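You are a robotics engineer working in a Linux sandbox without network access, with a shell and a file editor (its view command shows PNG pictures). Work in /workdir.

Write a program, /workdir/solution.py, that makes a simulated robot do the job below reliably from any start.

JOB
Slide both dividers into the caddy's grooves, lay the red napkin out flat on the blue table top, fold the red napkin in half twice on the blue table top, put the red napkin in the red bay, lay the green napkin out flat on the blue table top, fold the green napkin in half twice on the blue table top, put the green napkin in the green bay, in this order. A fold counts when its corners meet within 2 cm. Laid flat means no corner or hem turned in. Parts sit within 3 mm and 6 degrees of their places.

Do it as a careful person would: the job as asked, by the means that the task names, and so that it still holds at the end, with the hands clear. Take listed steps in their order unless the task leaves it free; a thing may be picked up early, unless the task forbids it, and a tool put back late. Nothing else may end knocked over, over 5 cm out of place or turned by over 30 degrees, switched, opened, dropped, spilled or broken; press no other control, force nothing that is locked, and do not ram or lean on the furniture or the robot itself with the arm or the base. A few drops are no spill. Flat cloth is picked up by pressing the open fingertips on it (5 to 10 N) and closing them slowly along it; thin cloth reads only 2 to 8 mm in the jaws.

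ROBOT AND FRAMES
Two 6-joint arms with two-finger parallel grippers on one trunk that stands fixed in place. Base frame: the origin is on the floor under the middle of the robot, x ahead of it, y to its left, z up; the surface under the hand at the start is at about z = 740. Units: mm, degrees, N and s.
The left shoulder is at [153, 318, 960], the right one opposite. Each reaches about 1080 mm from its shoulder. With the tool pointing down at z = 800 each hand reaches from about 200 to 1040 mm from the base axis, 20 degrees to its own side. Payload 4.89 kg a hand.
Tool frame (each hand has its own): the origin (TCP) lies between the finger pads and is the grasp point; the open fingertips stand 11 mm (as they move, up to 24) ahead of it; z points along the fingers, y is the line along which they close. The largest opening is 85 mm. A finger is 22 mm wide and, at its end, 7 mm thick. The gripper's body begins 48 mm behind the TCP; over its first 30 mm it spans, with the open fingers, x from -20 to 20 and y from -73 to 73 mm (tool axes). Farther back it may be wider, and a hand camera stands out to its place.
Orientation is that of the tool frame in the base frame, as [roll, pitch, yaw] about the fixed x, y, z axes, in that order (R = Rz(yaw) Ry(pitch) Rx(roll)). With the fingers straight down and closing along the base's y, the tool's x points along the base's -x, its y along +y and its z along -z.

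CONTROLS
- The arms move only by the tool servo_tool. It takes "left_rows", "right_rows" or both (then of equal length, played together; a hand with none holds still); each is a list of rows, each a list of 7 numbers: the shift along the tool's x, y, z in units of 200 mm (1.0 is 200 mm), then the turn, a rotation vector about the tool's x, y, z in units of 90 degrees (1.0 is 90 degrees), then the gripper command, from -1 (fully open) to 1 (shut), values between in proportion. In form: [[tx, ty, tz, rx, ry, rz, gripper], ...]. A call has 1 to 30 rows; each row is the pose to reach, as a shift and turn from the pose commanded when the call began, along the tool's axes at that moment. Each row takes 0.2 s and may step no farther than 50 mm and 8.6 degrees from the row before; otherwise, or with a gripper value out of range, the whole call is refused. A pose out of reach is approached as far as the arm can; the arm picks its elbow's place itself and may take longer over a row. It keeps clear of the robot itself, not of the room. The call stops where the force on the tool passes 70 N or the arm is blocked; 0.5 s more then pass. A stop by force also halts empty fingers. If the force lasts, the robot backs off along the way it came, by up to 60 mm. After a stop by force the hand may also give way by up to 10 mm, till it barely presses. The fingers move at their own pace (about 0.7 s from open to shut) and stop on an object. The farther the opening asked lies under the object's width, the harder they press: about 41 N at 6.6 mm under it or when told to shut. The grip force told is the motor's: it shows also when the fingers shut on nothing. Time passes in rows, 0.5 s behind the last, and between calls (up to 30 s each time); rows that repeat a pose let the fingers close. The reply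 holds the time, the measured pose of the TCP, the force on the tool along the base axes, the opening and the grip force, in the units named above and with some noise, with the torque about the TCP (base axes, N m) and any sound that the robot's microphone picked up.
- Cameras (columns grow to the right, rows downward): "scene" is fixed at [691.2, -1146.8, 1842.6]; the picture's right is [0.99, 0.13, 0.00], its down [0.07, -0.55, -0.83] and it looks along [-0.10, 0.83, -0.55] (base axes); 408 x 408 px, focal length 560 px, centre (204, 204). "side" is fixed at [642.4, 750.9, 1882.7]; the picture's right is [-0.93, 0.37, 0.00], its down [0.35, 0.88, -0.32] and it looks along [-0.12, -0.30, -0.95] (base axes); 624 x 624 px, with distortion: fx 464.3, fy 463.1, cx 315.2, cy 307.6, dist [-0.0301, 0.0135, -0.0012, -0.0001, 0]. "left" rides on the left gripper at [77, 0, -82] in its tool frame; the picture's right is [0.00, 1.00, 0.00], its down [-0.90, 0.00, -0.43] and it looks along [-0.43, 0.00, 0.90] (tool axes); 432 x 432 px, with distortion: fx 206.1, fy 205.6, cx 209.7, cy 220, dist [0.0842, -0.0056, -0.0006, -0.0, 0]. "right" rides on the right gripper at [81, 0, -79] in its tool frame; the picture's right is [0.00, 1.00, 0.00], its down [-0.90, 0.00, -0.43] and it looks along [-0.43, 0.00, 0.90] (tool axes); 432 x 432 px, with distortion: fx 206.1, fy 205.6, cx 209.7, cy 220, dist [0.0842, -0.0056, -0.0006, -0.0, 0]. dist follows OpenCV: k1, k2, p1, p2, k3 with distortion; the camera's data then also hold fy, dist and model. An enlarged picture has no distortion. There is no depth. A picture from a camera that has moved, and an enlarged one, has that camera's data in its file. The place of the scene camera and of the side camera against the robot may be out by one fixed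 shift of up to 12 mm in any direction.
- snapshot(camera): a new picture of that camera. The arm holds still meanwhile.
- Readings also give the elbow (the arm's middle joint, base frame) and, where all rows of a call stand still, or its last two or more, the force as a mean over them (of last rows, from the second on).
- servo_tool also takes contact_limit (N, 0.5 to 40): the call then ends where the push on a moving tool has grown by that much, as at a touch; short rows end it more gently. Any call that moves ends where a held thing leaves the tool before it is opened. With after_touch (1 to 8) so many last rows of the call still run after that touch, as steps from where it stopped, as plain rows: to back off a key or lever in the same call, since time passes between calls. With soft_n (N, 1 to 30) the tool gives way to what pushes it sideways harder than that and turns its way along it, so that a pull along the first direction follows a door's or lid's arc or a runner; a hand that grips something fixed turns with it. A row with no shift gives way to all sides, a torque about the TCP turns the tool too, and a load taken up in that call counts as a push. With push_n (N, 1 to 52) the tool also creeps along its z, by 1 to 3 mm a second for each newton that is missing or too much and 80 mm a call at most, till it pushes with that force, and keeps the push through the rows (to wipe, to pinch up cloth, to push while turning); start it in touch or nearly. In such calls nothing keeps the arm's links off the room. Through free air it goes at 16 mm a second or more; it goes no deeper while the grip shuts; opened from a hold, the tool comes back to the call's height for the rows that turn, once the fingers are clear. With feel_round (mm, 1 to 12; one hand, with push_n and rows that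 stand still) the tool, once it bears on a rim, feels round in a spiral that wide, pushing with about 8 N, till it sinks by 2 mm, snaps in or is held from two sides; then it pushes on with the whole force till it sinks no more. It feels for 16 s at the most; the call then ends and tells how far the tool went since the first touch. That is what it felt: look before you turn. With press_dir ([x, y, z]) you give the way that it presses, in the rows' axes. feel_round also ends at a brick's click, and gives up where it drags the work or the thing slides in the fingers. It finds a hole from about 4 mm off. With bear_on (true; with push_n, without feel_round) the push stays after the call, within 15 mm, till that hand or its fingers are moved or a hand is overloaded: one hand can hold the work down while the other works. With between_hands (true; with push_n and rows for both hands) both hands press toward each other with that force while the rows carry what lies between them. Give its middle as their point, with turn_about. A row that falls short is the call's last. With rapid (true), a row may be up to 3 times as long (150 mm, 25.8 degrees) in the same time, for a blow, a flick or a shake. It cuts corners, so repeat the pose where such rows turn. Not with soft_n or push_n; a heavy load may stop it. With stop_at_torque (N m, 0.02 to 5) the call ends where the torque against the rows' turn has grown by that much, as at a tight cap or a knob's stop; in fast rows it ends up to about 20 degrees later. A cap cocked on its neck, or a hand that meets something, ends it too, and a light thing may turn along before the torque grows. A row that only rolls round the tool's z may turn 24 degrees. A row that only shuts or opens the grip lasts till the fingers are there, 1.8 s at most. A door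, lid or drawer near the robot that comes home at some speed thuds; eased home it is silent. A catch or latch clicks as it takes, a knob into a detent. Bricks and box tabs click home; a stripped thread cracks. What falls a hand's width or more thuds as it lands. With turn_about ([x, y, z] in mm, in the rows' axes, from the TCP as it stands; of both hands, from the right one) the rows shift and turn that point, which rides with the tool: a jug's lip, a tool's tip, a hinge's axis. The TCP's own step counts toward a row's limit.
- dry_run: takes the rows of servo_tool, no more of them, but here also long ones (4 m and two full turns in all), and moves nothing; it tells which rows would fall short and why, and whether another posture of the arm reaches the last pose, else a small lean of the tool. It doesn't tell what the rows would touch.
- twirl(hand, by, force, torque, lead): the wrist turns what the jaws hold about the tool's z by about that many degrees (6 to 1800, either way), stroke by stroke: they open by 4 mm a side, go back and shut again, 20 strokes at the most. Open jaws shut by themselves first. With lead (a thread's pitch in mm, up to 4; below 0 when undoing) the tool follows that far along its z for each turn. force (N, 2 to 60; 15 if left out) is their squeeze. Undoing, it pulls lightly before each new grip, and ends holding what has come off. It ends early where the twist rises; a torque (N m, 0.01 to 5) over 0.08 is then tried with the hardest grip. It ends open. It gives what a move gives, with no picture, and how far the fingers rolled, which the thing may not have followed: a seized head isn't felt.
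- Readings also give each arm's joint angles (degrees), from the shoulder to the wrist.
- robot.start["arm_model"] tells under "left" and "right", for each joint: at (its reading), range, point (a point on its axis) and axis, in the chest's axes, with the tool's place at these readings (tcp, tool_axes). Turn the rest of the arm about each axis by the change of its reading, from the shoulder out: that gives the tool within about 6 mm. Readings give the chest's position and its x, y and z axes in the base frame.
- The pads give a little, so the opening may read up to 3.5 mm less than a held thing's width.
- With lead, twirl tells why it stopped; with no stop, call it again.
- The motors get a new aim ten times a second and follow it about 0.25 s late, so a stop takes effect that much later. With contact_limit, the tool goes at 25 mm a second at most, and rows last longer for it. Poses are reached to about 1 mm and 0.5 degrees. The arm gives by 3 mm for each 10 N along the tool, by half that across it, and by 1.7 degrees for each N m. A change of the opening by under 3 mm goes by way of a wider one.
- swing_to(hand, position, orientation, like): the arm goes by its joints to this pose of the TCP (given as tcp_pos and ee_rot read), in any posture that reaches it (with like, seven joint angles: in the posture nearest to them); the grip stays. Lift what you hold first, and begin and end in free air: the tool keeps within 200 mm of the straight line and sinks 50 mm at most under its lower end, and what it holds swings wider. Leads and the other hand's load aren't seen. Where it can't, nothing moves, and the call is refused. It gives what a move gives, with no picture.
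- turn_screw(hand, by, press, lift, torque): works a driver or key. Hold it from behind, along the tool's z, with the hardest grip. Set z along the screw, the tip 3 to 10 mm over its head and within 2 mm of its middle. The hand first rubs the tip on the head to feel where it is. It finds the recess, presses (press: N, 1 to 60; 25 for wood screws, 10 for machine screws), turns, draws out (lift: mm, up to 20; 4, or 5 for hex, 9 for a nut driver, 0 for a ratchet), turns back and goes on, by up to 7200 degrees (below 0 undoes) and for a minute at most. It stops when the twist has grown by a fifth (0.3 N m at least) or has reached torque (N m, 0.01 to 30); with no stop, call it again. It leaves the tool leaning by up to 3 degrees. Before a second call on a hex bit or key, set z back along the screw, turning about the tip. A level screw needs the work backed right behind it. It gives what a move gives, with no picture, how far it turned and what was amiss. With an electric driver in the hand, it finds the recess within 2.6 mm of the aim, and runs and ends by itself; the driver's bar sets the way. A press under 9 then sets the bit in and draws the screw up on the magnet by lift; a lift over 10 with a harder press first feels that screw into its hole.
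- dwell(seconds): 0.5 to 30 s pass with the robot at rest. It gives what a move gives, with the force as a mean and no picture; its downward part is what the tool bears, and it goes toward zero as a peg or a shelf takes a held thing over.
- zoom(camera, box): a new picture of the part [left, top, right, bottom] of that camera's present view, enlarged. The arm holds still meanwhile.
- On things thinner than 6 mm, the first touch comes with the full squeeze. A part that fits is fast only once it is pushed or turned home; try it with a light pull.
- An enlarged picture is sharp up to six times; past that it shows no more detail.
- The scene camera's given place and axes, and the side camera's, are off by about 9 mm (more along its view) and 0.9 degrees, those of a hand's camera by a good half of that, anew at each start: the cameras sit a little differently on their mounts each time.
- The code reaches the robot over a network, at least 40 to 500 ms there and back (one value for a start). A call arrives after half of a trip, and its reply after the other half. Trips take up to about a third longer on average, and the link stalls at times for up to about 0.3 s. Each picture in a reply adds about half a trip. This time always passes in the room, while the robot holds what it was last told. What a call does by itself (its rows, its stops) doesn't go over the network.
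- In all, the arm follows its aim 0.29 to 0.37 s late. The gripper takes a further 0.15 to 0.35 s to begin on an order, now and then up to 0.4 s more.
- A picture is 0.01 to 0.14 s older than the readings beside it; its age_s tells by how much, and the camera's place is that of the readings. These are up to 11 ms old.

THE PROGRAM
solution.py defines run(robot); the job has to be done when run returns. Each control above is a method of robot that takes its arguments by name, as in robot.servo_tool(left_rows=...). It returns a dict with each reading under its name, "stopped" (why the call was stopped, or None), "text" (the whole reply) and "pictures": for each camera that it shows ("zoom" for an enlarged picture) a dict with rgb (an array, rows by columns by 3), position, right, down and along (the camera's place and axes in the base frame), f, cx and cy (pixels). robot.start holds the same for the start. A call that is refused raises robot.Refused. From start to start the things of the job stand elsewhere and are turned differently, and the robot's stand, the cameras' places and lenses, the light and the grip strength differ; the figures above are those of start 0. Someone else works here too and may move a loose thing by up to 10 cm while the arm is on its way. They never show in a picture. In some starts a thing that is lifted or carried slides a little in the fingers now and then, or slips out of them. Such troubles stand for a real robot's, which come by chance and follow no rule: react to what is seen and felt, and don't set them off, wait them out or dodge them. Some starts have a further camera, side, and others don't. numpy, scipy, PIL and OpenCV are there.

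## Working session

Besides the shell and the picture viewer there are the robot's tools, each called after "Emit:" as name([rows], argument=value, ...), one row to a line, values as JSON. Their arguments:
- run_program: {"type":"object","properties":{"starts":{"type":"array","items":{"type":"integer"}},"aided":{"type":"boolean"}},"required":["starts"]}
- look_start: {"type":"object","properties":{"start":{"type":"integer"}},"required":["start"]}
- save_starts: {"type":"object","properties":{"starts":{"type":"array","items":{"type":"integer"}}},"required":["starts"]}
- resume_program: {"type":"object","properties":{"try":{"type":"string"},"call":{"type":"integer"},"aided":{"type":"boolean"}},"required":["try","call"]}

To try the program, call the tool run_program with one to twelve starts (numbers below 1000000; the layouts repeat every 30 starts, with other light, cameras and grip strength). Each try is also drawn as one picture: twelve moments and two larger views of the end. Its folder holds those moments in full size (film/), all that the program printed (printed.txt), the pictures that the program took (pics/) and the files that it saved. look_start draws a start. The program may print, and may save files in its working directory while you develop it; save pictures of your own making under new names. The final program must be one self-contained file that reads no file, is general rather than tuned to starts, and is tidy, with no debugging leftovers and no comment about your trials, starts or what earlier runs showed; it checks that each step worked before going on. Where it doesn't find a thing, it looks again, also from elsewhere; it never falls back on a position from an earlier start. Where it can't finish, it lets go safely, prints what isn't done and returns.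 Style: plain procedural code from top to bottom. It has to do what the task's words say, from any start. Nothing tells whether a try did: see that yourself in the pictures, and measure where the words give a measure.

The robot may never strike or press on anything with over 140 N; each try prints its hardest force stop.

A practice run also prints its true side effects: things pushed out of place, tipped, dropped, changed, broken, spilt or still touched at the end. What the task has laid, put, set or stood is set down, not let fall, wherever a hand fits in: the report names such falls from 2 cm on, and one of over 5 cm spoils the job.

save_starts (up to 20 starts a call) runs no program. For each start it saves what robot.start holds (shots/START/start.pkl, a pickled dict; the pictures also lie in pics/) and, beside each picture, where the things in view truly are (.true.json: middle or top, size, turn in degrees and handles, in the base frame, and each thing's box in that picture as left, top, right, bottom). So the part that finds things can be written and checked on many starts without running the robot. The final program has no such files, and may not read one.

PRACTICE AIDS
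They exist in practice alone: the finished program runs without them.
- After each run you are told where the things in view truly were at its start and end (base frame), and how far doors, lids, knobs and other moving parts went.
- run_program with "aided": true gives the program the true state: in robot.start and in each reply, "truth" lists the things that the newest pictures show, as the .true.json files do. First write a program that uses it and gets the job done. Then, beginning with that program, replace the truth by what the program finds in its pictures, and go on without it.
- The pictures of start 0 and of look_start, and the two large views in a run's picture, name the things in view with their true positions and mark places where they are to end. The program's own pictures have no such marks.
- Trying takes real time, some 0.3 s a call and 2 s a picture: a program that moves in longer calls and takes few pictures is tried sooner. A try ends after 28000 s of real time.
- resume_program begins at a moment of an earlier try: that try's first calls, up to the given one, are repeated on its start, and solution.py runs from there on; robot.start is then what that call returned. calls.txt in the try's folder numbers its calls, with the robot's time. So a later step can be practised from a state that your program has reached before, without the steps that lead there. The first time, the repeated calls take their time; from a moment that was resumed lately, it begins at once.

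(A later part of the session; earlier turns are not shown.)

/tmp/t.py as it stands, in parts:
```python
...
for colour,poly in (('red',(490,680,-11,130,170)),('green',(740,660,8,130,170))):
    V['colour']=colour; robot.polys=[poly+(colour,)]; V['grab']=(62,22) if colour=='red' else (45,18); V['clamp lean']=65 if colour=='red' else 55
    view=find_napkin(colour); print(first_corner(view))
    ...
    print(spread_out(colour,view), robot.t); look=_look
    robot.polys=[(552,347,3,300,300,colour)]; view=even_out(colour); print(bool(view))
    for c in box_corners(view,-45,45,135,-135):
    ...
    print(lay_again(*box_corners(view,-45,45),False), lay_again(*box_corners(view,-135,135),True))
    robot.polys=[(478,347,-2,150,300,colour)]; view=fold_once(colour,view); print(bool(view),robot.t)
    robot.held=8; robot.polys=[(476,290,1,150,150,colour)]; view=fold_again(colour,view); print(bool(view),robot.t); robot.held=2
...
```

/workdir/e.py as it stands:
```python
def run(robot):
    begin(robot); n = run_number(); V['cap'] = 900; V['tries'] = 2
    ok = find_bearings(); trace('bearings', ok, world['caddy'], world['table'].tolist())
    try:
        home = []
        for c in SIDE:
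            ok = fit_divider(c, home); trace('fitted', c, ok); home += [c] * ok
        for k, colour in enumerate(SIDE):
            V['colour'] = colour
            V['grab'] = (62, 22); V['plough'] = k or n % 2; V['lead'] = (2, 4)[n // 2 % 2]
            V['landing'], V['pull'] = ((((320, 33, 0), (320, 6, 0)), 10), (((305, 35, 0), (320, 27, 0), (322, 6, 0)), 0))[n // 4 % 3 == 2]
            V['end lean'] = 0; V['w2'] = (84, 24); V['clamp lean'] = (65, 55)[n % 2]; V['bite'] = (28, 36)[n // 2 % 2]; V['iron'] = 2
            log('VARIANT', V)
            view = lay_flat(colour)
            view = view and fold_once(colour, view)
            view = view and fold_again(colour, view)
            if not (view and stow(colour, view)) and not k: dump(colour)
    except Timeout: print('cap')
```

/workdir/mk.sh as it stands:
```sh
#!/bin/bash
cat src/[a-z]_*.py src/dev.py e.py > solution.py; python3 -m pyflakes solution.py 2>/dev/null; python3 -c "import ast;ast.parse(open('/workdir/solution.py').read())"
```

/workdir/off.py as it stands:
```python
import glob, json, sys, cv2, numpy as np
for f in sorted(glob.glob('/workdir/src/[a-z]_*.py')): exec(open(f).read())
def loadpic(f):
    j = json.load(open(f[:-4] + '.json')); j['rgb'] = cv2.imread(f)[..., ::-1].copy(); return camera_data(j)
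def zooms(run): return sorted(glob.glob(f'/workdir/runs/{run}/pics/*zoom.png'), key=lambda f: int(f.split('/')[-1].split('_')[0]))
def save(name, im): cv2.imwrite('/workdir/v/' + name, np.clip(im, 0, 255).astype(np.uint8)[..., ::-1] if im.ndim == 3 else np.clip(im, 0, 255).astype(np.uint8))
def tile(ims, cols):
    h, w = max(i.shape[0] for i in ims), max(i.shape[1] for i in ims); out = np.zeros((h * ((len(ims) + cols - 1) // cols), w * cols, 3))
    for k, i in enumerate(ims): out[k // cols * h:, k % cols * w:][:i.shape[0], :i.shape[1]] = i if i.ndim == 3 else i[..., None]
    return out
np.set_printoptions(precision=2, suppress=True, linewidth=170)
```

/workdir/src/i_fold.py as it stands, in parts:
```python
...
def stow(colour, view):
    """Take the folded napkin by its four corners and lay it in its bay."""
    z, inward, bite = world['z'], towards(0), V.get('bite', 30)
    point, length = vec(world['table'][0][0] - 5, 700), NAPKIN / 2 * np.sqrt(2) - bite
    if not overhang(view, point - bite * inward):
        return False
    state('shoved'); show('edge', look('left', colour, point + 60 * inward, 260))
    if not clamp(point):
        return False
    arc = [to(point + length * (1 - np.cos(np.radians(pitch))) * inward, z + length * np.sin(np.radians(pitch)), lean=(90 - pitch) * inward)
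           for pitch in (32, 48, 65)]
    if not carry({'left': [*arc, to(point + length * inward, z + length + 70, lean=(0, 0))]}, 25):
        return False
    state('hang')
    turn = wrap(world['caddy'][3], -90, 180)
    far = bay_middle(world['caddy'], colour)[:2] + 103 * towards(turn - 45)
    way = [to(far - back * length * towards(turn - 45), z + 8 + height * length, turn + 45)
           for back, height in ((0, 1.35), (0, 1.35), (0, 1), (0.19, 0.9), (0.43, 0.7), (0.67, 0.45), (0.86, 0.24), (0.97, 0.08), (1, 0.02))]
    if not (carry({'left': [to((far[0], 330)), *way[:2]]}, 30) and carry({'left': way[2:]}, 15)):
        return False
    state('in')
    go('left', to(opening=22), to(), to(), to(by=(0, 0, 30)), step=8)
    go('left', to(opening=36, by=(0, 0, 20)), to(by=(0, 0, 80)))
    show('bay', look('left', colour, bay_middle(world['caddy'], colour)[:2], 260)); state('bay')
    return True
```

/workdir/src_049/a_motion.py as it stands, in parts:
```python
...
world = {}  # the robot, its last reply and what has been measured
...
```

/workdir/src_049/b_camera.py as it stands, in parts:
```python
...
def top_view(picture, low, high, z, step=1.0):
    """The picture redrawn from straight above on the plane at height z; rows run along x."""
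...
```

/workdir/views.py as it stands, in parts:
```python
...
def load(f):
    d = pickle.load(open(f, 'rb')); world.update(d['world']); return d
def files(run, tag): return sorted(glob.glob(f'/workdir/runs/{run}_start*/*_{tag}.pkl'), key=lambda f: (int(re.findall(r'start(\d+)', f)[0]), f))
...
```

```bash
cd /workdir; sed -i "s/V\['grab'\]=(62,22) if colour=='red' else (45,18);/V['grab']=(62,22); V['plough']=1; V['landing']=((320,33,0),(320,6,0)); V['pull']=10;/; s/(552,347,3/(552,367,3/; s/(478,347,-2/(478,367,-2/" /tmp/t.py; mkdir -p /tmp/m; cd /tmp/m; time python3 /tmp/t.py 2>&1 | tail -30
```

```text
True [589.   45.2 746.    0.1] [[331. -88.]
 [880. 848.]] 55.900000000000006
{'tip': array([409.5, 608.9]), 'inward': 33.962222105596894, 'score': 0.9182304997146288, 'hems': array([130.4, 170.4])}
True 148.9
True
h 1.75 h 1.5 h 2.0 h 1.75 True True
True 483.5
True 562.8999999999997
True 615.7999999999996
{'tip': array([687.2, 566.8]), 'inward': 52.790496615194975, 'score': 0.9400358699477736, 'hems': array([130.3, 170.5])}
True 815.7999999999998
True
h 1.75 h 1.75 h 1.5 h 1.5 True True
True 1150.3999999999994
True 1229.8
True 1283.1000000000001
real	0m27.593s
user	0m27.855s
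sys	0m0.262s
```

```bash
cd /workdir; python3 - <<'E'
import glob,pickle
print([pickle.load(open(f,'rb'))['world']['table'][0][0].round() for f in sorted(glob.glob('runs/04[89]_start*/*heap.pkl'))])
E
grep -h "table" shots/0/pics/*scene*.true.json | head -3; python3 - <<'E'
import json,glob
f=glob.glob('/workdir/shots/0/**/*scene*.true.json',recursive=True)[0]
d=json.load(open(f))
for t in (d if isinstance(d,list) else d.get('things',d)): print(str(t)[:400])
E
```

```text
[np.float64(320.0), np.float64(322.0), np.float64(322.0), np.float64(319.0), np.float64(319.0), np.float64(322.0), np.float64(322.0), np.float64(319.0), np.float64(319.0), np.float64(322.0), np.float64(322.0), np.float64(322.0), np.float64(322.0), np.float64(322.0), np.float64(322.0), np.float64(322.0), np.float64(319.0), np.float64(319.0), np.float64(322.0), np.float64(322.0), np.float64(319.0), np.float64(322.0), np.float64(322.0), np.float64(319.0), np.float64(322.0), np.float64(321.0), np.float64(319.0), np.float64(322.0), np.float64(319.0), np.float64(322.0), np.float64(322.0), np.float64(322.0), np.float64(322.0), np.float64(322.0), np.float64(322.0), np.float64(322.0), np.float64(322.0), np.float64(322.0), np.float64(319.0), np.float64(319.0), np.float64(322.0), np.float64(319.0), np.float64(319.0), np.float64(322.0), np.float64(322.0), np.float64(319.0), np.float64(319.0), np.float64(319.0), np.float64(319.0), np.float64(322.0), np.float64(319.0), np.float64(322.0), np.float64(322.0), np.float64(322.0), np.float64(319.0), np.float64(322.0), np.float64(322.0), np.float64(322.0), np.float64(322.0), np.float64(322.0), np.float64(322.0), np.float64(319.0), np.float64(319.0), np.float64(322.0), np.float64(319.0), np.float64(319.0), np.float64(322.0), np.float64(319.0), np.float64(320.0), np.float64(322.0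), np.float64(319.0), np.float64(322.0), np.float64(322.0), np.float64(319.0), np.float64(319.0), np.float64(322.0), np.float64(319.0)]
{"time_s": 0.0, "things": [{"name": "divider", "centre": [576.0, 360.0, 766.0], "size": [198.0, 10.0, 52.0], "yaw": -58.0, "tilt": 0, "foot_top_z": [740.0, 792.0], "box": [216, 202, 245, 248]}, {"name": "divider", "centre": [692.0, 323.0, 766.0], "size": [198.0, 10.0, 52.0], "yaw": -92.0, "tilt": 0, "foot_top_z": [740.0, 792.0], "box": [259, 211, 269, 259]}, {"name": "red napkin", "centre": [475.0, 701.0, 759.0], "corners": [[434.0, 593.0, 741.0], [565.0, 634.0, 745.0], [567.0, 773.0, 741.0], [393.0, 755.0, 746.0]], "top_z": 801.0, "own_corners": [[462.0, 781.0, 741.0], [390.0, 681.0, 764.0], [434.0, 593.0, 741.0], [567.0, 773.0, 741.0]], "lies_open": 0.31, "box": [196, 157, 242, 192]}, {"name": "blue table top", "top": [608.0, 380.0, 740.0], "size": [944.0, 558.0], "yaw": -90.0}, {"name": "red bay", "top": [463.0, 45.0, 746.0], "size": [196.0, 192.0], "yaw": -90.0}, {"name": "green napkin", "centre": [695.0, 690.0, 757.0], "corners": [[690.0, 562.0, 741.0], [776.0, 582.0, 744.0], [692.0, 796.0, 759.0], [611.0, 734.0, 741.0]], "top_z": 789.0, "own_corners": [[692.0, 796.0, 759.0], [682.0, 703.0, 741.0], [690.0, 562.0, 741.0], [730.0, 737.0, 741.0]], "lies_open": 0.25, "box": [248, 164, 294, 201]}, {"name": "green bay", "top": [715.0, 45.0, 746.0], "size": [196.0, 192.0], "yaw": -90.0}, {"name": "table caddy", "centre": [589.0, 45.0, 762.0], "size": [216.0, 460.0, 45.0], "yaw": -90.0, "tilt": 0, "foot_top_z": [740.0, 785.0], "box": [134, 252, 306, 332]}]}
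{'name': 'divider', 'centre': [576.0, 360.0, 766.0], 'size': [198.0, 10.0, 52.0], 'yaw': -58.0, 'tilt': 0, 'foot_top_z': [740.0, 792.0], 'box': [216, 202, 245, 248]}
{'name': 'divider', 'centre': [692.0, 323.0, 766.0], 'size': [198.0, 10.0, 52.0], 'yaw': -92.0, 'tilt': 0, 'foot_top_z': [740.0, 792.0], 'box': [259, 211, 269, 259]}
{'name': 'red napkin', 'centre': [475.0, 701.0, 759.0], 'corners': [[434.0, 593.0, 741.0], [565.0, 634.0, 745.0], [567.0, 773.0, 741.0], [393.0, 755.0, 746.0]], 'top_z': 801.0, 'own_corners': [[462.0, 781.0, 741.0], [390.0, 681.0, 764.0], [434.0, 593.0, 741.0], [567.0, 773.0, 741.0]], 'lies_open': 0.31, 'box': [196, 157, 242, 192]}
{'name': 'blue table top', 'top': [608.0, 380.0, 740.0], 'size': [944.0, 558.0], 'yaw': -90.0}
{'name': 'red bay', 'top': [463.0, 45.0, 746.0], 'size': [196.0, 192.0], 'yaw': -90.0}
{'name': 'green napkin', 'centre': [695.0, 690.0, 757.0], 'corners': [[690.0, 562.0, 741.0], [776.0, 582.0, 744.0], [692.0, 796.0, 759.0], [611.0, 734.0, 741.0]], 'top_z': 789.0, 'own_corners': [[692.0, 796.0, 759.0], [682.0, 703.0, 741.0], [690.0, 562.0, 741.0], [730.0, 737.0, 741.0]], 'lies_open': 0.25, 'box': [248, 164, 294, 201]}
{'name': 'green bay', 'top': [715.0, 45.0, 746.0], 'size': [196.0, 192.0], 'yaw': -90.0}
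{'name': 'table caddy', 'centre': [589.0, 45.0, 762.0], 'size': [216.0, 460.0, 45.0], 'yaw': -90.0, 'tilt': 0, 'foot_top_z': [740.0, 785.0], 'box': [134, 252, 306, 332]}
```

```bash
cd /workdir; cat > /tmp/k.py <<'E'
import sys; sys.argv=['x']; __name__='m'; exec(open('/workdir/views.py').read())
ims=[]
for f in files('049','edge')[:4]:
    d=load(f); print(world['table'].tolist())
    v=top_view(d['picture'],(270,480),(430,680),740,0.4); im=np.ascontiguousarray(np.clip(v['rgb'],0,255).astype(np.uint8))
    for x in (320,329): cv2.line(im,(0,int((x-270)/0.4)),(60,int((x-270)/0.4)),(255,255,0),1)
    ims.append(im)
save('a.png',tile(ims,4))
E
python3 /tmp/k.py
```

```text
[[319.0, -88.0], [892.0, 860.0]]
[[319.0, -82.0], [895.0, 857.0]]
[[319.0, -91.0], [895.0, 857.0]]
```

View /workdir/v/a.png

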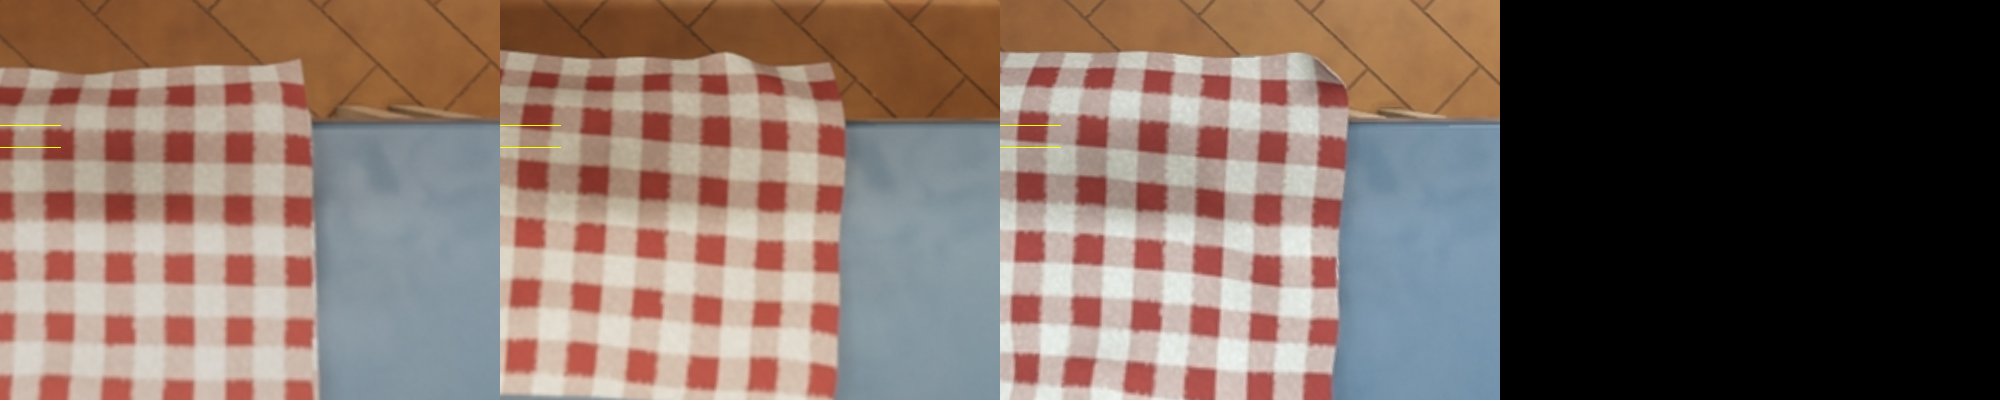

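```bash
cd /workdir; python3 - <<'E'
import cv2,numpy as np
a=cv2.imread('start0/pics/000_side.png'); b=cv2.imread('start0/pics/000_scene.png'); c=cv2.imread('runs/049_start41/snap05_beside_l.png'); d=cv2.imread('start0/pics/000_left.png')
cv2.imwrite('v/a.png',np.hstack([cv2.resize(x,(600,600)) for x in (b,d,c)]))
E
```

```text
(no output)
```

View /workdir/v/a.png

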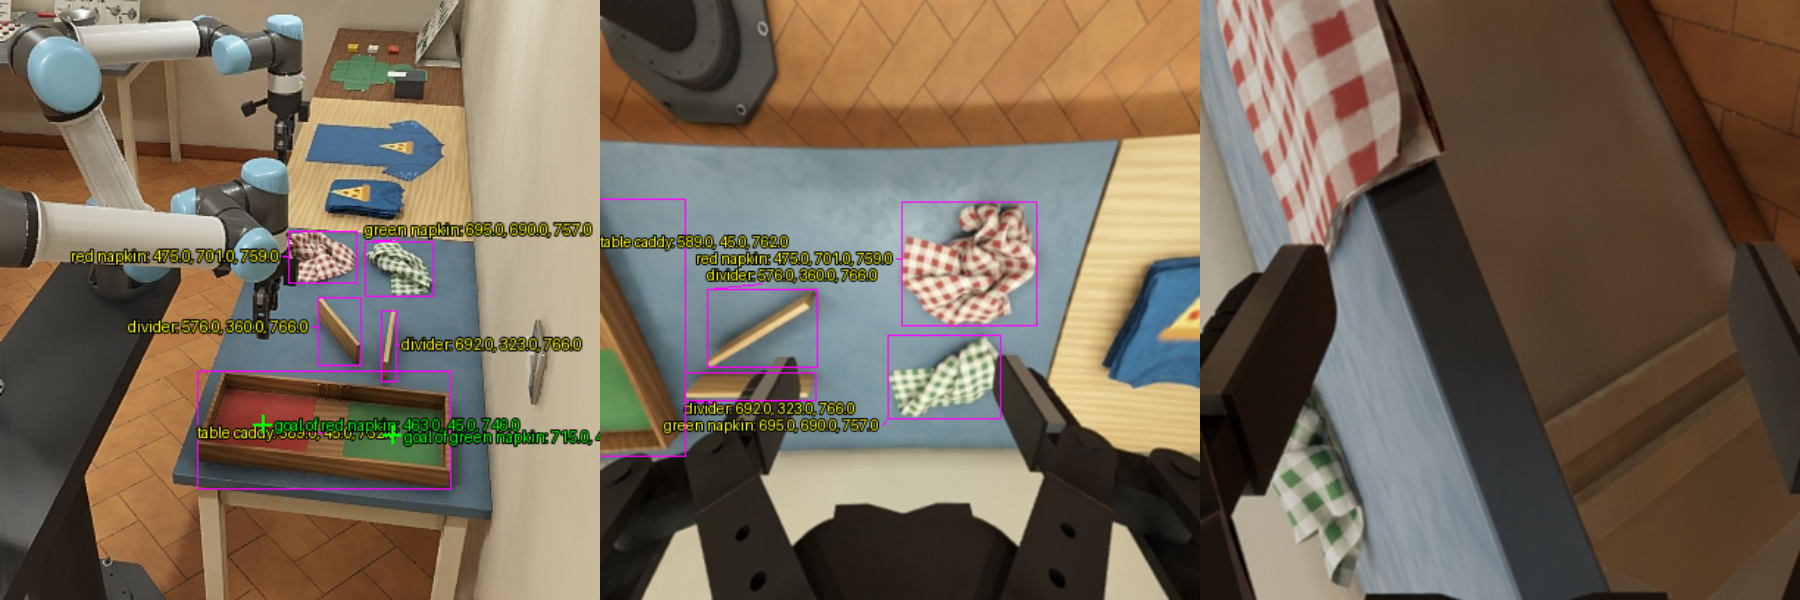

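```bash
cd /workdir; sed -i "s/vec(world\['table'\]\[0\]\[0\] - 5, 700)/vec(world['table'][0][0] - 7, 700)/" src/i_fold.py; sed -i "s/(28, 36)\[n/(26, 34)[n/" e.py; ./mk.sh
```

```text
(no output)
```

Emit:
run_program(starts=[48,49,50,51,52,53,54,55,56,57,58,59], aided=true)

```text
start 48: the program ran to its end; ended at 707 s after 369 calls; force stops 1, the hardest at 70 N; side effects: none; picture: runs/050_start48/film.png
truly, at the start (base frame, mm): divider middle [566.0, 296.0, 766.0], turned -96.0 degrees; divider middle [649.0, 297.0, 766.0], turned -111.0 degrees; red napkin middle [475.0, 701.0, 759.0], its own corners [[462.0, 781.0, 741.0], [390.0, 681.0, 764.0], [434.0, 593.0, 741.0], [567.0, 773.0, 741.0]], 31% lying open; blue table top top [608.0, 380.0, 740.0], turned -90.0 degrees; red bay top [463.0, 45.0, 746.0], turned -90.0 degrees; green napkin middle [695.0, 690.0, 757.0], its own corners [[692.0, 796.0, 759.0], [682.0, 703.0, 741.0], [690.0, 562.0, 741.0], [730.0, 737.0, 741.0]], 25% lying open; green bay top [715.0, 45.0, 746.0], turned -90.0 degrees; table caddy middle [589.0, 45.0, 762.0], turned -90.0 degrees; light switch rocker middle [884.0, -200.0, 1143.0], turned to 7.0 degrees (shut -7.0, open 7.0)
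truly, at the end (base frame, mm): divider middle [567.0, 45.0, 772.0], turned -90.0 degrees; divider middle [611.0, 44.0, 772.0], turned -90.0 degrees; red napkin middle [482.0, 43.0, 770.0], its own corners [[396.0, 103.0, 747.0], [474.0, 41.0, 746.0], [451.0, 65.0, 747.0], [393.0, 43.0, 747.0]], 16% lying open; blue table top top [608.0, 380.0, 740.0], turned -90.0 degrees; red bay top [463.0, 45.0, 746.0], turned -90.0 degrees; green napkin middle [556.0, 310.0, 746.0], its own corners [[637.0, 280.0, 741.0], [491.0, 159.0, 743.0], [656.0, 262.0, 746.0], [533.0, 506.0, 753.0]], 56% lying open; green bay top [715.0, 45.0, 746.0], turned -90.0 degrees; table caddy middle [589.0, 45.0, 762.0], turned -90.0 degrees
truly, parts that move: light switch rocker turns from -7 (shut) to 7 (open) degrees: 7 at the start, 7 to 7 on the way, 7 at the end

start 49: the program ran to its end; ended at 781 s after 404 calls; force stops 2, the hardest at 70 N; side effects: none; picture: runs/050_start49/film.png
truly, at the start (base frame, mm): divider middle [589.0, 355.0, 766.0], turned -69.0 degrees; divider middle [691.0, 359.0, 766.0], turned -69.0 degrees; red napkin middle [474.0, 701.0, 759.0], its own corners [[462.0, 781.0, 741.0], [390.0, 682.0, 764.0], [434.0, 594.0, 741.0], [567.0, 773.0, 741.0]], 31% lying open; blue table top top [608.0, 380.0, 740.0], turned -90.0 degrees; red bay top [463.0, 45.0, 746.0], turned -90.0 degrees; green napkin middle [695.0, 691.0, 757.0], its own corners [[692.0, 796.0, 759.0], [681.0, 703.0, 741.0], [689.0, 562.0, 741.0], [729.0, 737.0, 741.0]], 25% lying open; green bay top [715.0, 45.0, 746.0], turned -90.0 degrees; table caddy middle [589.0, 45.0, 762.0], turned -90.0 degrees; light switch rocker middle [885.0, -200.0, 1143.0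], turned to 7.0 degrees (shut -7.0, open 7.0)
truly, at the end (base frame, mm): divider middle [567.0, 40.0, 772.0], turned -89.0 degrees; divider middle [611.0, 41.0, 772.0], turned -89.0 degrees; red napkin middle [457.0, 42.0, 771.0], its own corners [[542.0, -3.0, 747.0], [496.0, 53.0, 747.0], [411.0, 31.0, 747.0], [368.0, 25.0, 750.0]], 22% lying open; blue table top top [608.0, 380.0, 740.0], turned -90.0 degrees; red bay top [463.0, 37.0, 746.0], turned -89.0 degrees; green napkin middle [705.0, 56.0, 751.0], its own corners [[642.0, 111.0, 765.0], [634.0, 114.0, 747.0], [647.0, 127.0, 772.0], [647.0, 105.0, 763.0]], 28% lying open; green bay top [715.0, 42.0, 746.0], turned -89.0 degrees; table caddy middle [589.0, 40.0, 762.0], turned -89.0 degrees; light switch rocker middle [885.0, -200.0, 1143.0], turned to 7.0 degrees (shut -7.0, open 7.0)
truly, parts that move: light switch rocker turns from -7 (shut) to 7 (open) degrees: 7 at the start, 7 to 7 on the way, 7 at the end

start 50: the program ran to its end; ended at 884 s after 405 calls; force stops 0; side effects: none; picture: runs/050_start50/film.png
truly, at the start (base frame, mm): divider middle [619.0, 345.0, 766.0], turned -98.0 degrees; divider middle [553.0, 311.0, 766.0], turned -80.0 degrees; red napkin middle [475.0, 701.0, 759.0], its own corners [[462.0, 781.0, 741.0], [390.0, 681.0, 764.0], [434.0, 593.0, 741.0], [567.0, 773.0, 741.0]], 31% lying open; blue table top top [608.0, 380.0, 740.0], turned -90.0 degrees; red bay top [463.0, 45.0, 746.0], turned -90.0 degrees; green napkin middle [695.0, 690.0, 757.0], its own corners [[692.0, 796.0, 759.0], [682.0, 703.0, 741.0], [690.0, 562.0, 741.0], [730.0, 737.0, 741.0]], 25% lying open; green bay top [715.0, 45.0, 746.0], turned -90.0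 degrees; table caddy middle [589.0, 45.0, 762.0], turned -90.0 degrees; light switch rocker middle [884.0, -200.0, 1143.0], turned to 7.0 degrees (shut -7.0, open 7.0)
truly, at the end (base frame, mm): divider middle [611.0, 44.0, 772.0], turned -90.0 degrees; divider middle [566.0, 44.0, 772.0], turned -90.0 degrees; red napkin middle [455.0, 53.0, 750.0], its own corners [[385.0, 120.0, 760.0], [383.0, 111.0, 752.0], [389.0, 119.0, 752.0], [391.0, 121.0, 763.0]], 24% lying open; blue table top top [608.0, 380.0, 740.0], turned -90.0 degrees; red bay top [463.0, 45.0, 746.0], turned -90.0 degrees; green napkin middle [423.0, 324.0, 751.0], its own corners [[298.0, 358.0, 681.0], [403.0, 244.0, 741.0], [513.0, 208.0, 747.0], [529.0, 475.0, 749.0]], 57% lying open; green bay top [715.0, 45.0, 746.0], turned -90.0 degrees
truly, parts that move: light switch rocker turns from -7 (shut) to 7 (open) degrees: 7 at the start, 7 to 7 on the way, 7 at the end

start 51: the program ran to its end; ended at 664 s after 270 calls; force stops 0; side effects: none; picture: runs/050_start51/film.png
truly, at the start (base frame, mm): divider middle [595.0, 299.0, 766.0], turned -75.0 degrees; divider middle [697.0, 354.0, 766.0], turned -88.0 degrees; red napkin middle [475.0, 701.0, 759.0], its own corners [[462.0, 781.0, 741.0], [390.0, 681.0, 764.0], [434.0, 593.0, 741.0], [567.0, 773.0, 741.0]], 31% lying open; blue table top top [608.0, 380.0, 740.0], turned -90.0 degrees; red bay top [463.0, 45.0, 746.0], turned -90.0 degrees; green napkin middle [695.0, 690.0, 757.0], its own corners [[692.0, 796.0, 759.0], [682.0, 703.0, 741.0], [690.0, 562.0, 741.0], [730.0, 737.0, 741.0]], 25% lying open; green bay top [715.0, 45.0, 746.0], turned -90.0 degrees; table caddy middle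 [589.0, 45.0, 762.0], turned -90.0 degrees
truly, at the end (base frame, mm): divider middle [567.0, 44.0, 772.0], turned -90.0 degrees; divider middle [611.0, 44.0, 772.0], turned -90.0 degrees; red napkin middle [451.0, 53.0, 749.0], its own corners [[386.0, 120.0, 761.0], [387.0, 120.0, 760.0], [387.0, 129.0, 757.0], [395.0, 116.0, 769.0]], 26% lying open; blue table top top [608.0, 380.0, 740.0], turned -90.0 degrees; red bay top [463.0, 45.0, 746.0], turned -90.0 degrees; green napkin middle [704.0, 689.0, 755.0], its own corners [[680.0, 796.0, 757.0], [682.0, 703.0, 741.0], [714.0, 553.0, 741.0], [734.0, 737.0, 741.0]], 30% lying open; green bay top [715.0, 45.0, 746.0], turned -90.0 degrees

start 52: the program ran to its end; ended at 562 s after 310 calls; force stops 1, the hardest at 70 N; side effects: none; picture: runs/050_start52/film.png
truly, at the start (base frame, mm): divider middle [593.0, 271.0, 766.0], turned -97.0 degrees; divider middle [651.0, 321.0, 766.0], turned -89.0 degrees; red napkin middle [475.0, 701.0, 759.0], its own corners [[462.0, 781.0, 741.0], [390.0, 681.0, 764.0], [434.0, 593.0, 741.0], [567.0, 773.0, 741.0]], 31% lying open; blue table top top [608.0, 380.0, 740.0], turned -90.0 degrees; red bay top [463.0, 45.0, 746.0], turned -90.0 degrees; green napkin middle [695.0, 690.0, 757.0], its own corners [[692.0, 796.0, 759.0], [682.0, 703.0, 741.0], [690.0, 562.0, 741.0], [730.0, 737.0, 741.0]], 25% lying open; green bay top [715.0, 45.0, 746.0], turned -90.0 degrees; table caddy middle [589.0, 45.0, 762.0], turned -90.0 degrees
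truly, at the end (base frame, mm): divider middle [567.0, 43.0, 772.0], turned -90.0 degrees; divider middle [611.0, 44.0, 772.0], turned -90.0 degrees; red napkin middle [467.0, 38.0, 770.0], its own corners [[487.0, -10.0, 747.0], [508.0, 81.0, 751.0], [431.0, 100.0, 747.0], [439.0, 3.0, 747.0]], 19% lying open; blue table top top [608.0, 380.0, 740.0], turned -90.0 degrees; red bay top [462.0, 44.0, 746.0], turned -90.0 degrees; green napkin middle [503.0, 338.0, 749.0], its own corners [[587.0, 342.0, 743.0], [500.0, 175.0, 741.0], [401.0, 308.0, 741.0], [520.0, 522.0, 752.0]], 40% lying open; green bay top [714.0, 44.0, 746.0], turned -90.0 degrees; table caddy middle [588.0, 44.0, 762.0], turned -90.0 degrees

start 53: the program ran to its end; ended at 739 s after 369 calls; force stops 1, the hardest at 70 N; side effects: none; picture: runs/050_start53/film.png
truly, at the start (base frame, mm): divider middle [604.0, 288.0, 766.0], turned -88.0 degrees; divider middle [690.0, 375.0, 766.0], turned -107.0 degrees; red napkin middle [475.0, 701.0, 759.0], its own corners [[462.0, 781.0, 741.0], [390.0, 681.0, 764.0], [434.0, 593.0, 741.0], [567.0, 773.0, 741.0]], 31% lying open; blue table top top [608.0, 380.0, 740.0], turned -90.0 degrees; red bay top [463.0, 45.0, 746.0], turned -90.0 degrees; green napkin middle [695.0, 690.0, 757.0], its own corners [[692.0, 796.0, 759.0], [682.0, 703.0, 741.0], [690.0, 562.0, 741.0], [730.0, 737.0, 741.0]], 25% lying open; green bay top [715.0, 45.0, 746.0], turned -90.0 degrees; table caddy middle [589.0, 45.0, 762.0], turned -90.0 degrees
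truly, at the end (base frame, mm): divider middle [566.0, 45.0, 772.0], turned -90.0 degrees; divider middle [610.0, 45.0, 772.0], turned -90.0 degrees; red napkin middle [466.0, 43.0, 772.0], its own corners [[493.0, 45.0, 746.0], [522.0, 49.0, 747.0], [397.0, 54.0, 747.0], [419.0, 62.0, 755.0]], 16% lying open; blue table top top [608.0, 380.0, 740.0], turned -90.0 degrees; red bay top [463.0, 44.0, 746.0], turned -90.0 degrees; green napkin middle [394.0, 700.0, 744.0], its own corners [[291.0, 703.0, 747.0], [297.0, 698.0, 740.0], [293.0, 700.0, 734.0], [300.0, 708.0, 752.0]], 26% lying open; green bay top [715.0, 45.0, 746.0], turned -90.0 degrees; folded blue t-shirt middle [599.0, 1036.0, 771.0], turned -89.0 degrees; folded blue t-shirt middle [591.0, 1039.0, 750.0], turned -91.0 degrees
truly, parts that move: light switch rocker turns from -7 (shut) to 7 (open) degrees: 7 at the start, 7 to 7 on the way, 7 at the end

start 54: the program ran to its end; ended at 782 s after 397 calls; force stops 1, the hardest at 70 N; side effects: none; picture: runs/050_start54/film.png
truly, at the start (base frame, mm): divider middle [608.0, 389.0, 766.0], turned -98.0 degrees; divider middle [673.0, 290.0, 766.0], turned -96.0 degrees; red napkin middle [475.0, 701.0, 759.0], its own corners [[462.0, 781.0, 741.0], [390.0, 681.0, 764.0], [434.0, 593.0, 741.0], [567.0, 773.0, 741.0]], 31% lying open; blue table top top [608.0, 380.0, 740.0], turned -90.0 degrees; red bay top [463.0, 45.0, 746.0], turned -90.0 degrees; green napkin middle [695.0, 690.0, 757.0], its own corners [[692.0, 796.0, 759.0], [682.0, 703.0, 741.0], [690.0, 562.0, 741.0], [730.0, 737.0, 741.0]], 25% lying open; green bay top [715.0, 45.0, 746.0], turned -90.0 degrees; table caddy middle [589.0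, 45.0, 762.0], turned -90.0 degrees
truly, at the end (base frame, mm): divider middle [568.0, 44.0, 772.0], turned -90.0 degrees; divider middle [611.0, 44.0, 772.0], turned -90.0 degrees; red napkin middle [455.0, 44.0, 773.0], its own corners [[504.0, 24.0, 747.0], [498.0, 82.0, 747.0], [445.0, 105.0, 746.0], [423.0, -14.0, 747.0]], 21% lying open; blue table top top [608.0, 380.0, 740.0], turned -90.0 degrees; red bay top [463.0, 45.0, 746.0], turned -90.0 degrees; green napkin middle [701.0, 52.0, 750.0], its own corners [[638.0, 119.0, 748.0], [642.0, 128.0, 748.0], [646.0, 134.0, 747.0], [641.0, 111.0, 753.0]], 26% lying open; green bay top [715.0, 45.0, 746.0], turned -90.0 degrees; table caddy middle [589.0, 45.0, 762.0], turned -90.0 degrees; light switch rocker middle [884.0, -200.0, 1143.0], turned to 7.0 degrees (shut -7.0, open 7.0)
truly, parts that move: light switch rocker turns from -7 (shut) to 7 (open) degrees: 7 at the start, 7 to 7 on the way, 7 at the end

start 55: the program ran to its end; ended at 902 s after 406 calls; force stops 0; side effects: none; picture: runs/050_start55/film.png
truly, at the start (base frame, mm): divider middle [571.0, 373.0, 766.0], turned -123.0 degrees; divider middle [674.0, 314.0, 766.0], turned -100.0 degrees; red napkin middle [475.0, 701.0, 759.0], its own corners [[462.0, 781.0, 741.0], [390.0, 681.0, 764.0], [434.0, 593.0, 741.0], [567.0, 773.0, 741.0]], 31% lying open; blue table top top [608.0, 380.0, 740.0], turned -90.0 degrees; red bay top [463.0, 45.0, 746.0], turned -90.0 degrees; green napkin middle [695.0, 690.0, 757.0], its own corners [[692.0, 796.0, 759.0], [682.0, 703.0, 741.0], [690.0, 562.0, 741.0], [730.0, 737.0, 741.0]], 25% lying open; green bay top [715.0, 45.0, 746.0], turned -90.0 degrees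; table caddy middle [589.0, 45.0, 762.0], turned -90.0 degrees
truly, at the end (base frame, mm): divider middle [567.0, 45.0, 772.0], turned -90.0 degrees; divider middle [612.0, 45.0, 772.0], turned -90.0 degrees; red napkin middle [474.0, 55.0, 767.0], its own corners [[472.0, 97.0, 746.0], [378.0, 26.0, 760.0], [368.0, 41.0, 770.0], [464.0, 79.0, 747.0]], 19% lying open; blue table top top [608.0, 380.0, 740.0], turned -90.0 degrees; red bay top [463.0, 45.0, 746.0], turned -90.0 degrees; green napkin middle [389.0, 701.0, 743.0], its own corners [[291.0, 698.0, 741.0], [288.0, 704.0, 741.0], [291.0, 705.0, 734.0], [298.0, 711.0, 750.0]], 26% lying open; green bay top [715.0, 45.0, 746.0], turned -90.0 degrees; folded blue t-shirt middle [591.0, 1039.0, 750.0], turned -91.0 degrees; folded blue t-shirt middle [599.0, 1036.0, 771.0], turned -89.0 degrees
truly, parts that move: light switch rocker turns from -7 (shut) to 7 (open) degrees: 7 at the start, 7 to 7 on the way, 7 at the end
cap

start 56: the program ran to its end; ended at 667 s after 347 calls; force stops 1, the hardest at 70 N; side effects: none; picture: runs/050_start56/film.png
truly, at the start (base frame, mm): divider middle [558.0, 348.0, 766.0], turned -94.0 degrees; divider middle [668.0, 269.0, 766.0], turned -70.0 degrees; red napkin middle [475.0, 701.0, 759.0], its own corners [[462.0, 781.0, 741.0], [390.0, 681.0, 764.0], [434.0, 593.0, 741.0], [567.0, 773.0, 741.0]], 31% lying open; blue table top top [608.0, 380.0, 740.0], turned -90.0 degrees; red bay top [463.0, 45.0, 746.0], turned -90.0 degrees; green napkin middle [695.0, 690.0, 757.0], its own corners [[692.0, 796.0, 759.0], [682.0, 703.0, 741.0], [690.0, 562.0, 741.0], [730.0, 737.0, 741.0]], 25% lying open; green bay top [715.0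, 45.0, 746.0], turned -90.0 degrees; table caddy middle [589.0, 45.0, 762.0], turned -90.0 degrees
truly, at the end (base frame, mm): divider middle [568.0, 45.0, 772.0], turned -90.0 degrees; divider middle [611.0, 45.0, 772.0], turned -90.0 degrees; red napkin middle [480.0, 37.0, 769.0], its own corners [[368.0, 28.0, 764.0], [476.0, 48.0, 747.0], [506.0, 104.0, 747.0], [422.0, 45.0, 747.0]], 20% lying open; blue table top top [608.0, 380.0, 740.0], turned -90.0 degrees; red bay top [463.0, 45.0, 746.0], turned -90.0 degrees; green napkin middle [552.0, 358.0, 743.0], its own corners [[687.0, 243.0, 741.0], [697.0, 478.0, 742.0], [398.0, 507.0, 741.0], [438.0, 219.0, 748.0]], 84% lying open; green bay top [715.0, 45.0, 746.0], turned -90.0 degrees; table caddy middle [589.0, 45.0, 762.0], turned -90.0 degrees

start 57: the program ran to its end; ended at 774 s after 363 calls; force stops 0; side effects: none; picture: runs/050_start57/film.png
truly, at the start (base frame, mm): divider middle [606.0, 308.0, 766.0], turned -84.0 degrees; divider middle [553.0, 380.0, 766.0], turned -99.0 degrees; red napkin middle [475.0, 701.0, 759.0], its own corners [[462.0, 781.0, 741.0], [390.0, 681.0, 764.0], [434.0, 593.0, 741.0], [567.0, 773.0, 741.0]], 31% lying open; blue table top top [608.0, 380.0, 740.0], turned -90.0 degrees; red bay top [463.0, 45.0, 746.0], turned -90.0 degrees; green napkin middle [695.0, 690.0, 757.0], its own corners [[692.0, 796.0, 759.0], [682.0, 703.0, 741.0], [690.0, 562.0, 741.0], [730.0, 737.0, 741.0]], 25% lying open; green bay top [715.0, 45.0, 746.0], turned -90.0 degrees; table caddy middle [589.0, 45.0, 762.0], turned -90.0 degrees
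truly, at the end (base frame, mm): divider middle [612.0, 43.0, 772.0], turned -90.0 degrees; divider middle [566.0, 44.0, 772.0], turned -90.0 degrees; red napkin middle [456.0, 43.0, 772.0], its own corners [[524.0, 24.0, 751.0], [440.0, 32.0, 750.0], [469.0, 70.0, 747.0], [415.0, 26.0, 747.0]], 19% lying open; blue table top top [608.0, 380.0, 740.0], turned -90.0 degrees; red bay top [463.0, 44.0, 746.0], turned -90.0 degrees; green napkin middle [636.0, 445.0, 750.0], its own corners [[717.0, 540.0, 741.0], [689.0, 495.0, 741.0], [504.0, 333.0, 741.0], [612.0, 380.0, 740.0]], 37% lying open; green bay top [715.0, 44.0, 746.0], turned -90.0 degrees

start 58: the program ran to its end; ended at 756 s after 377 calls; force stops 1, the hardest at 70 N; side effects: none; picture: runs/050_start58/film.png
truly, at the start (base frame, mm): divider middle [558.0, 330.0, 766.0], turned -117.0 degrees; divider middle [686.0, 358.0, 766.0], turned -115.0 degrees; red napkin middle [475.0, 701.0, 759.0], its own corners [[462.0, 781.0, 741.0], [390.0, 681.0, 764.0], [434.0, 593.0, 741.0], [567.0, 773.0, 741.0]], 31% lying open; blue table top top [608.0, 380.0, 740.0], turned -90.0 degrees; red bay top [463.0, 45.0, 746.0], turned -90.0 degrees; green napkin middle [695.0, 690.0, 757.0], its own corners [[692.0, 796.0, 759.0], [682.0, 703.0, 741.0], [690.0, 562.0, 741.0], [730.0, 737.0, 741.0]], 25% lying open; green bay top [715.0, 45.0, 746.0], turned -90.0 degrees; table caddy middle [589.0, 45.0, 762.0], turned -90.0 degrees
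truly, at the end (base frame, mm): 
truly, parts that move: light switch rocker turns from -7 (shut) to 7 (open) degrees: 7 at the start, 7 to 7 on the way, 7 at the end

start 59: the program ran to its end; ended at 903 s after 416 calls; force stops 0; side effects: none; picture: runs/050_start59/film.png
truly, at the start (base frame, mm): divider middle [560.0, 312.0, 766.0], turned -109.0 degrees; divider middle [691.0, 285.0, 766.0], turned -95.0 degrees; red napkin middle [475.0, 701.0, 759.0], its own corners [[462.0, 781.0, 741.0], [390.0, 681.0, 764.0], [434.0, 593.0, 741.0], [567.0, 773.0, 741.0]], 31% lying open; blue table top top [608.0, 380.0, 740.0], turned -90.0 degrees; red bay top [463.0, 45.0, 746.0], turned -90.0 degrees; green napkin middle [695.0, 690.0, 757.0], its own corners [[692.0, 796.0, 759.0], [682.0, 703.0, 741.0], [690.0, 562.0, 741.0], [730.0, 737.0, 741.0]], 25% lying open; green bay top [715.0, 45.0, 746.0], turned -90.0 degrees; table caddy middle [589.0, 45.0, 762.0], turned -90.0 degrees
truly, at the end (base frame, mm): divider middle [566.0, 45.0, 772.0], turned -90.0 degrees; divider middle [609.0, 44.0, 772.0], turned -90.0 degrees; red napkin middle [468.0, 43.0, 769.0], its own corners [[467.0, 48.0, 773.0], [520.0, 51.0, 747.0], [426.0, 61.0, 749.0], [433.0, -22.0, 747.0]], 22% lying open; blue table top top [608.0, 380.0, 740.0], turned -90.0 degrees; red bay top [461.0, 44.0, 746.0], turned -90.0 degrees; green napkin middle [552.0, 379.0, 742.0], its own corners [[412.0, 279.0, 741.0], [695.0, 236.0, 743.0], [687.0, 524.0, 743.0], [405.0, 517.0, 751.0]], 90% lying open; green bay top [713.0, 45.0, 746.0], turned -90.0 degrees
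truly, parts that move: light switch rocker turns from -7 (shut) to 7 (open) degrees: 7 at the start, 7 to 7 on the way, 7 at the end
cap
```

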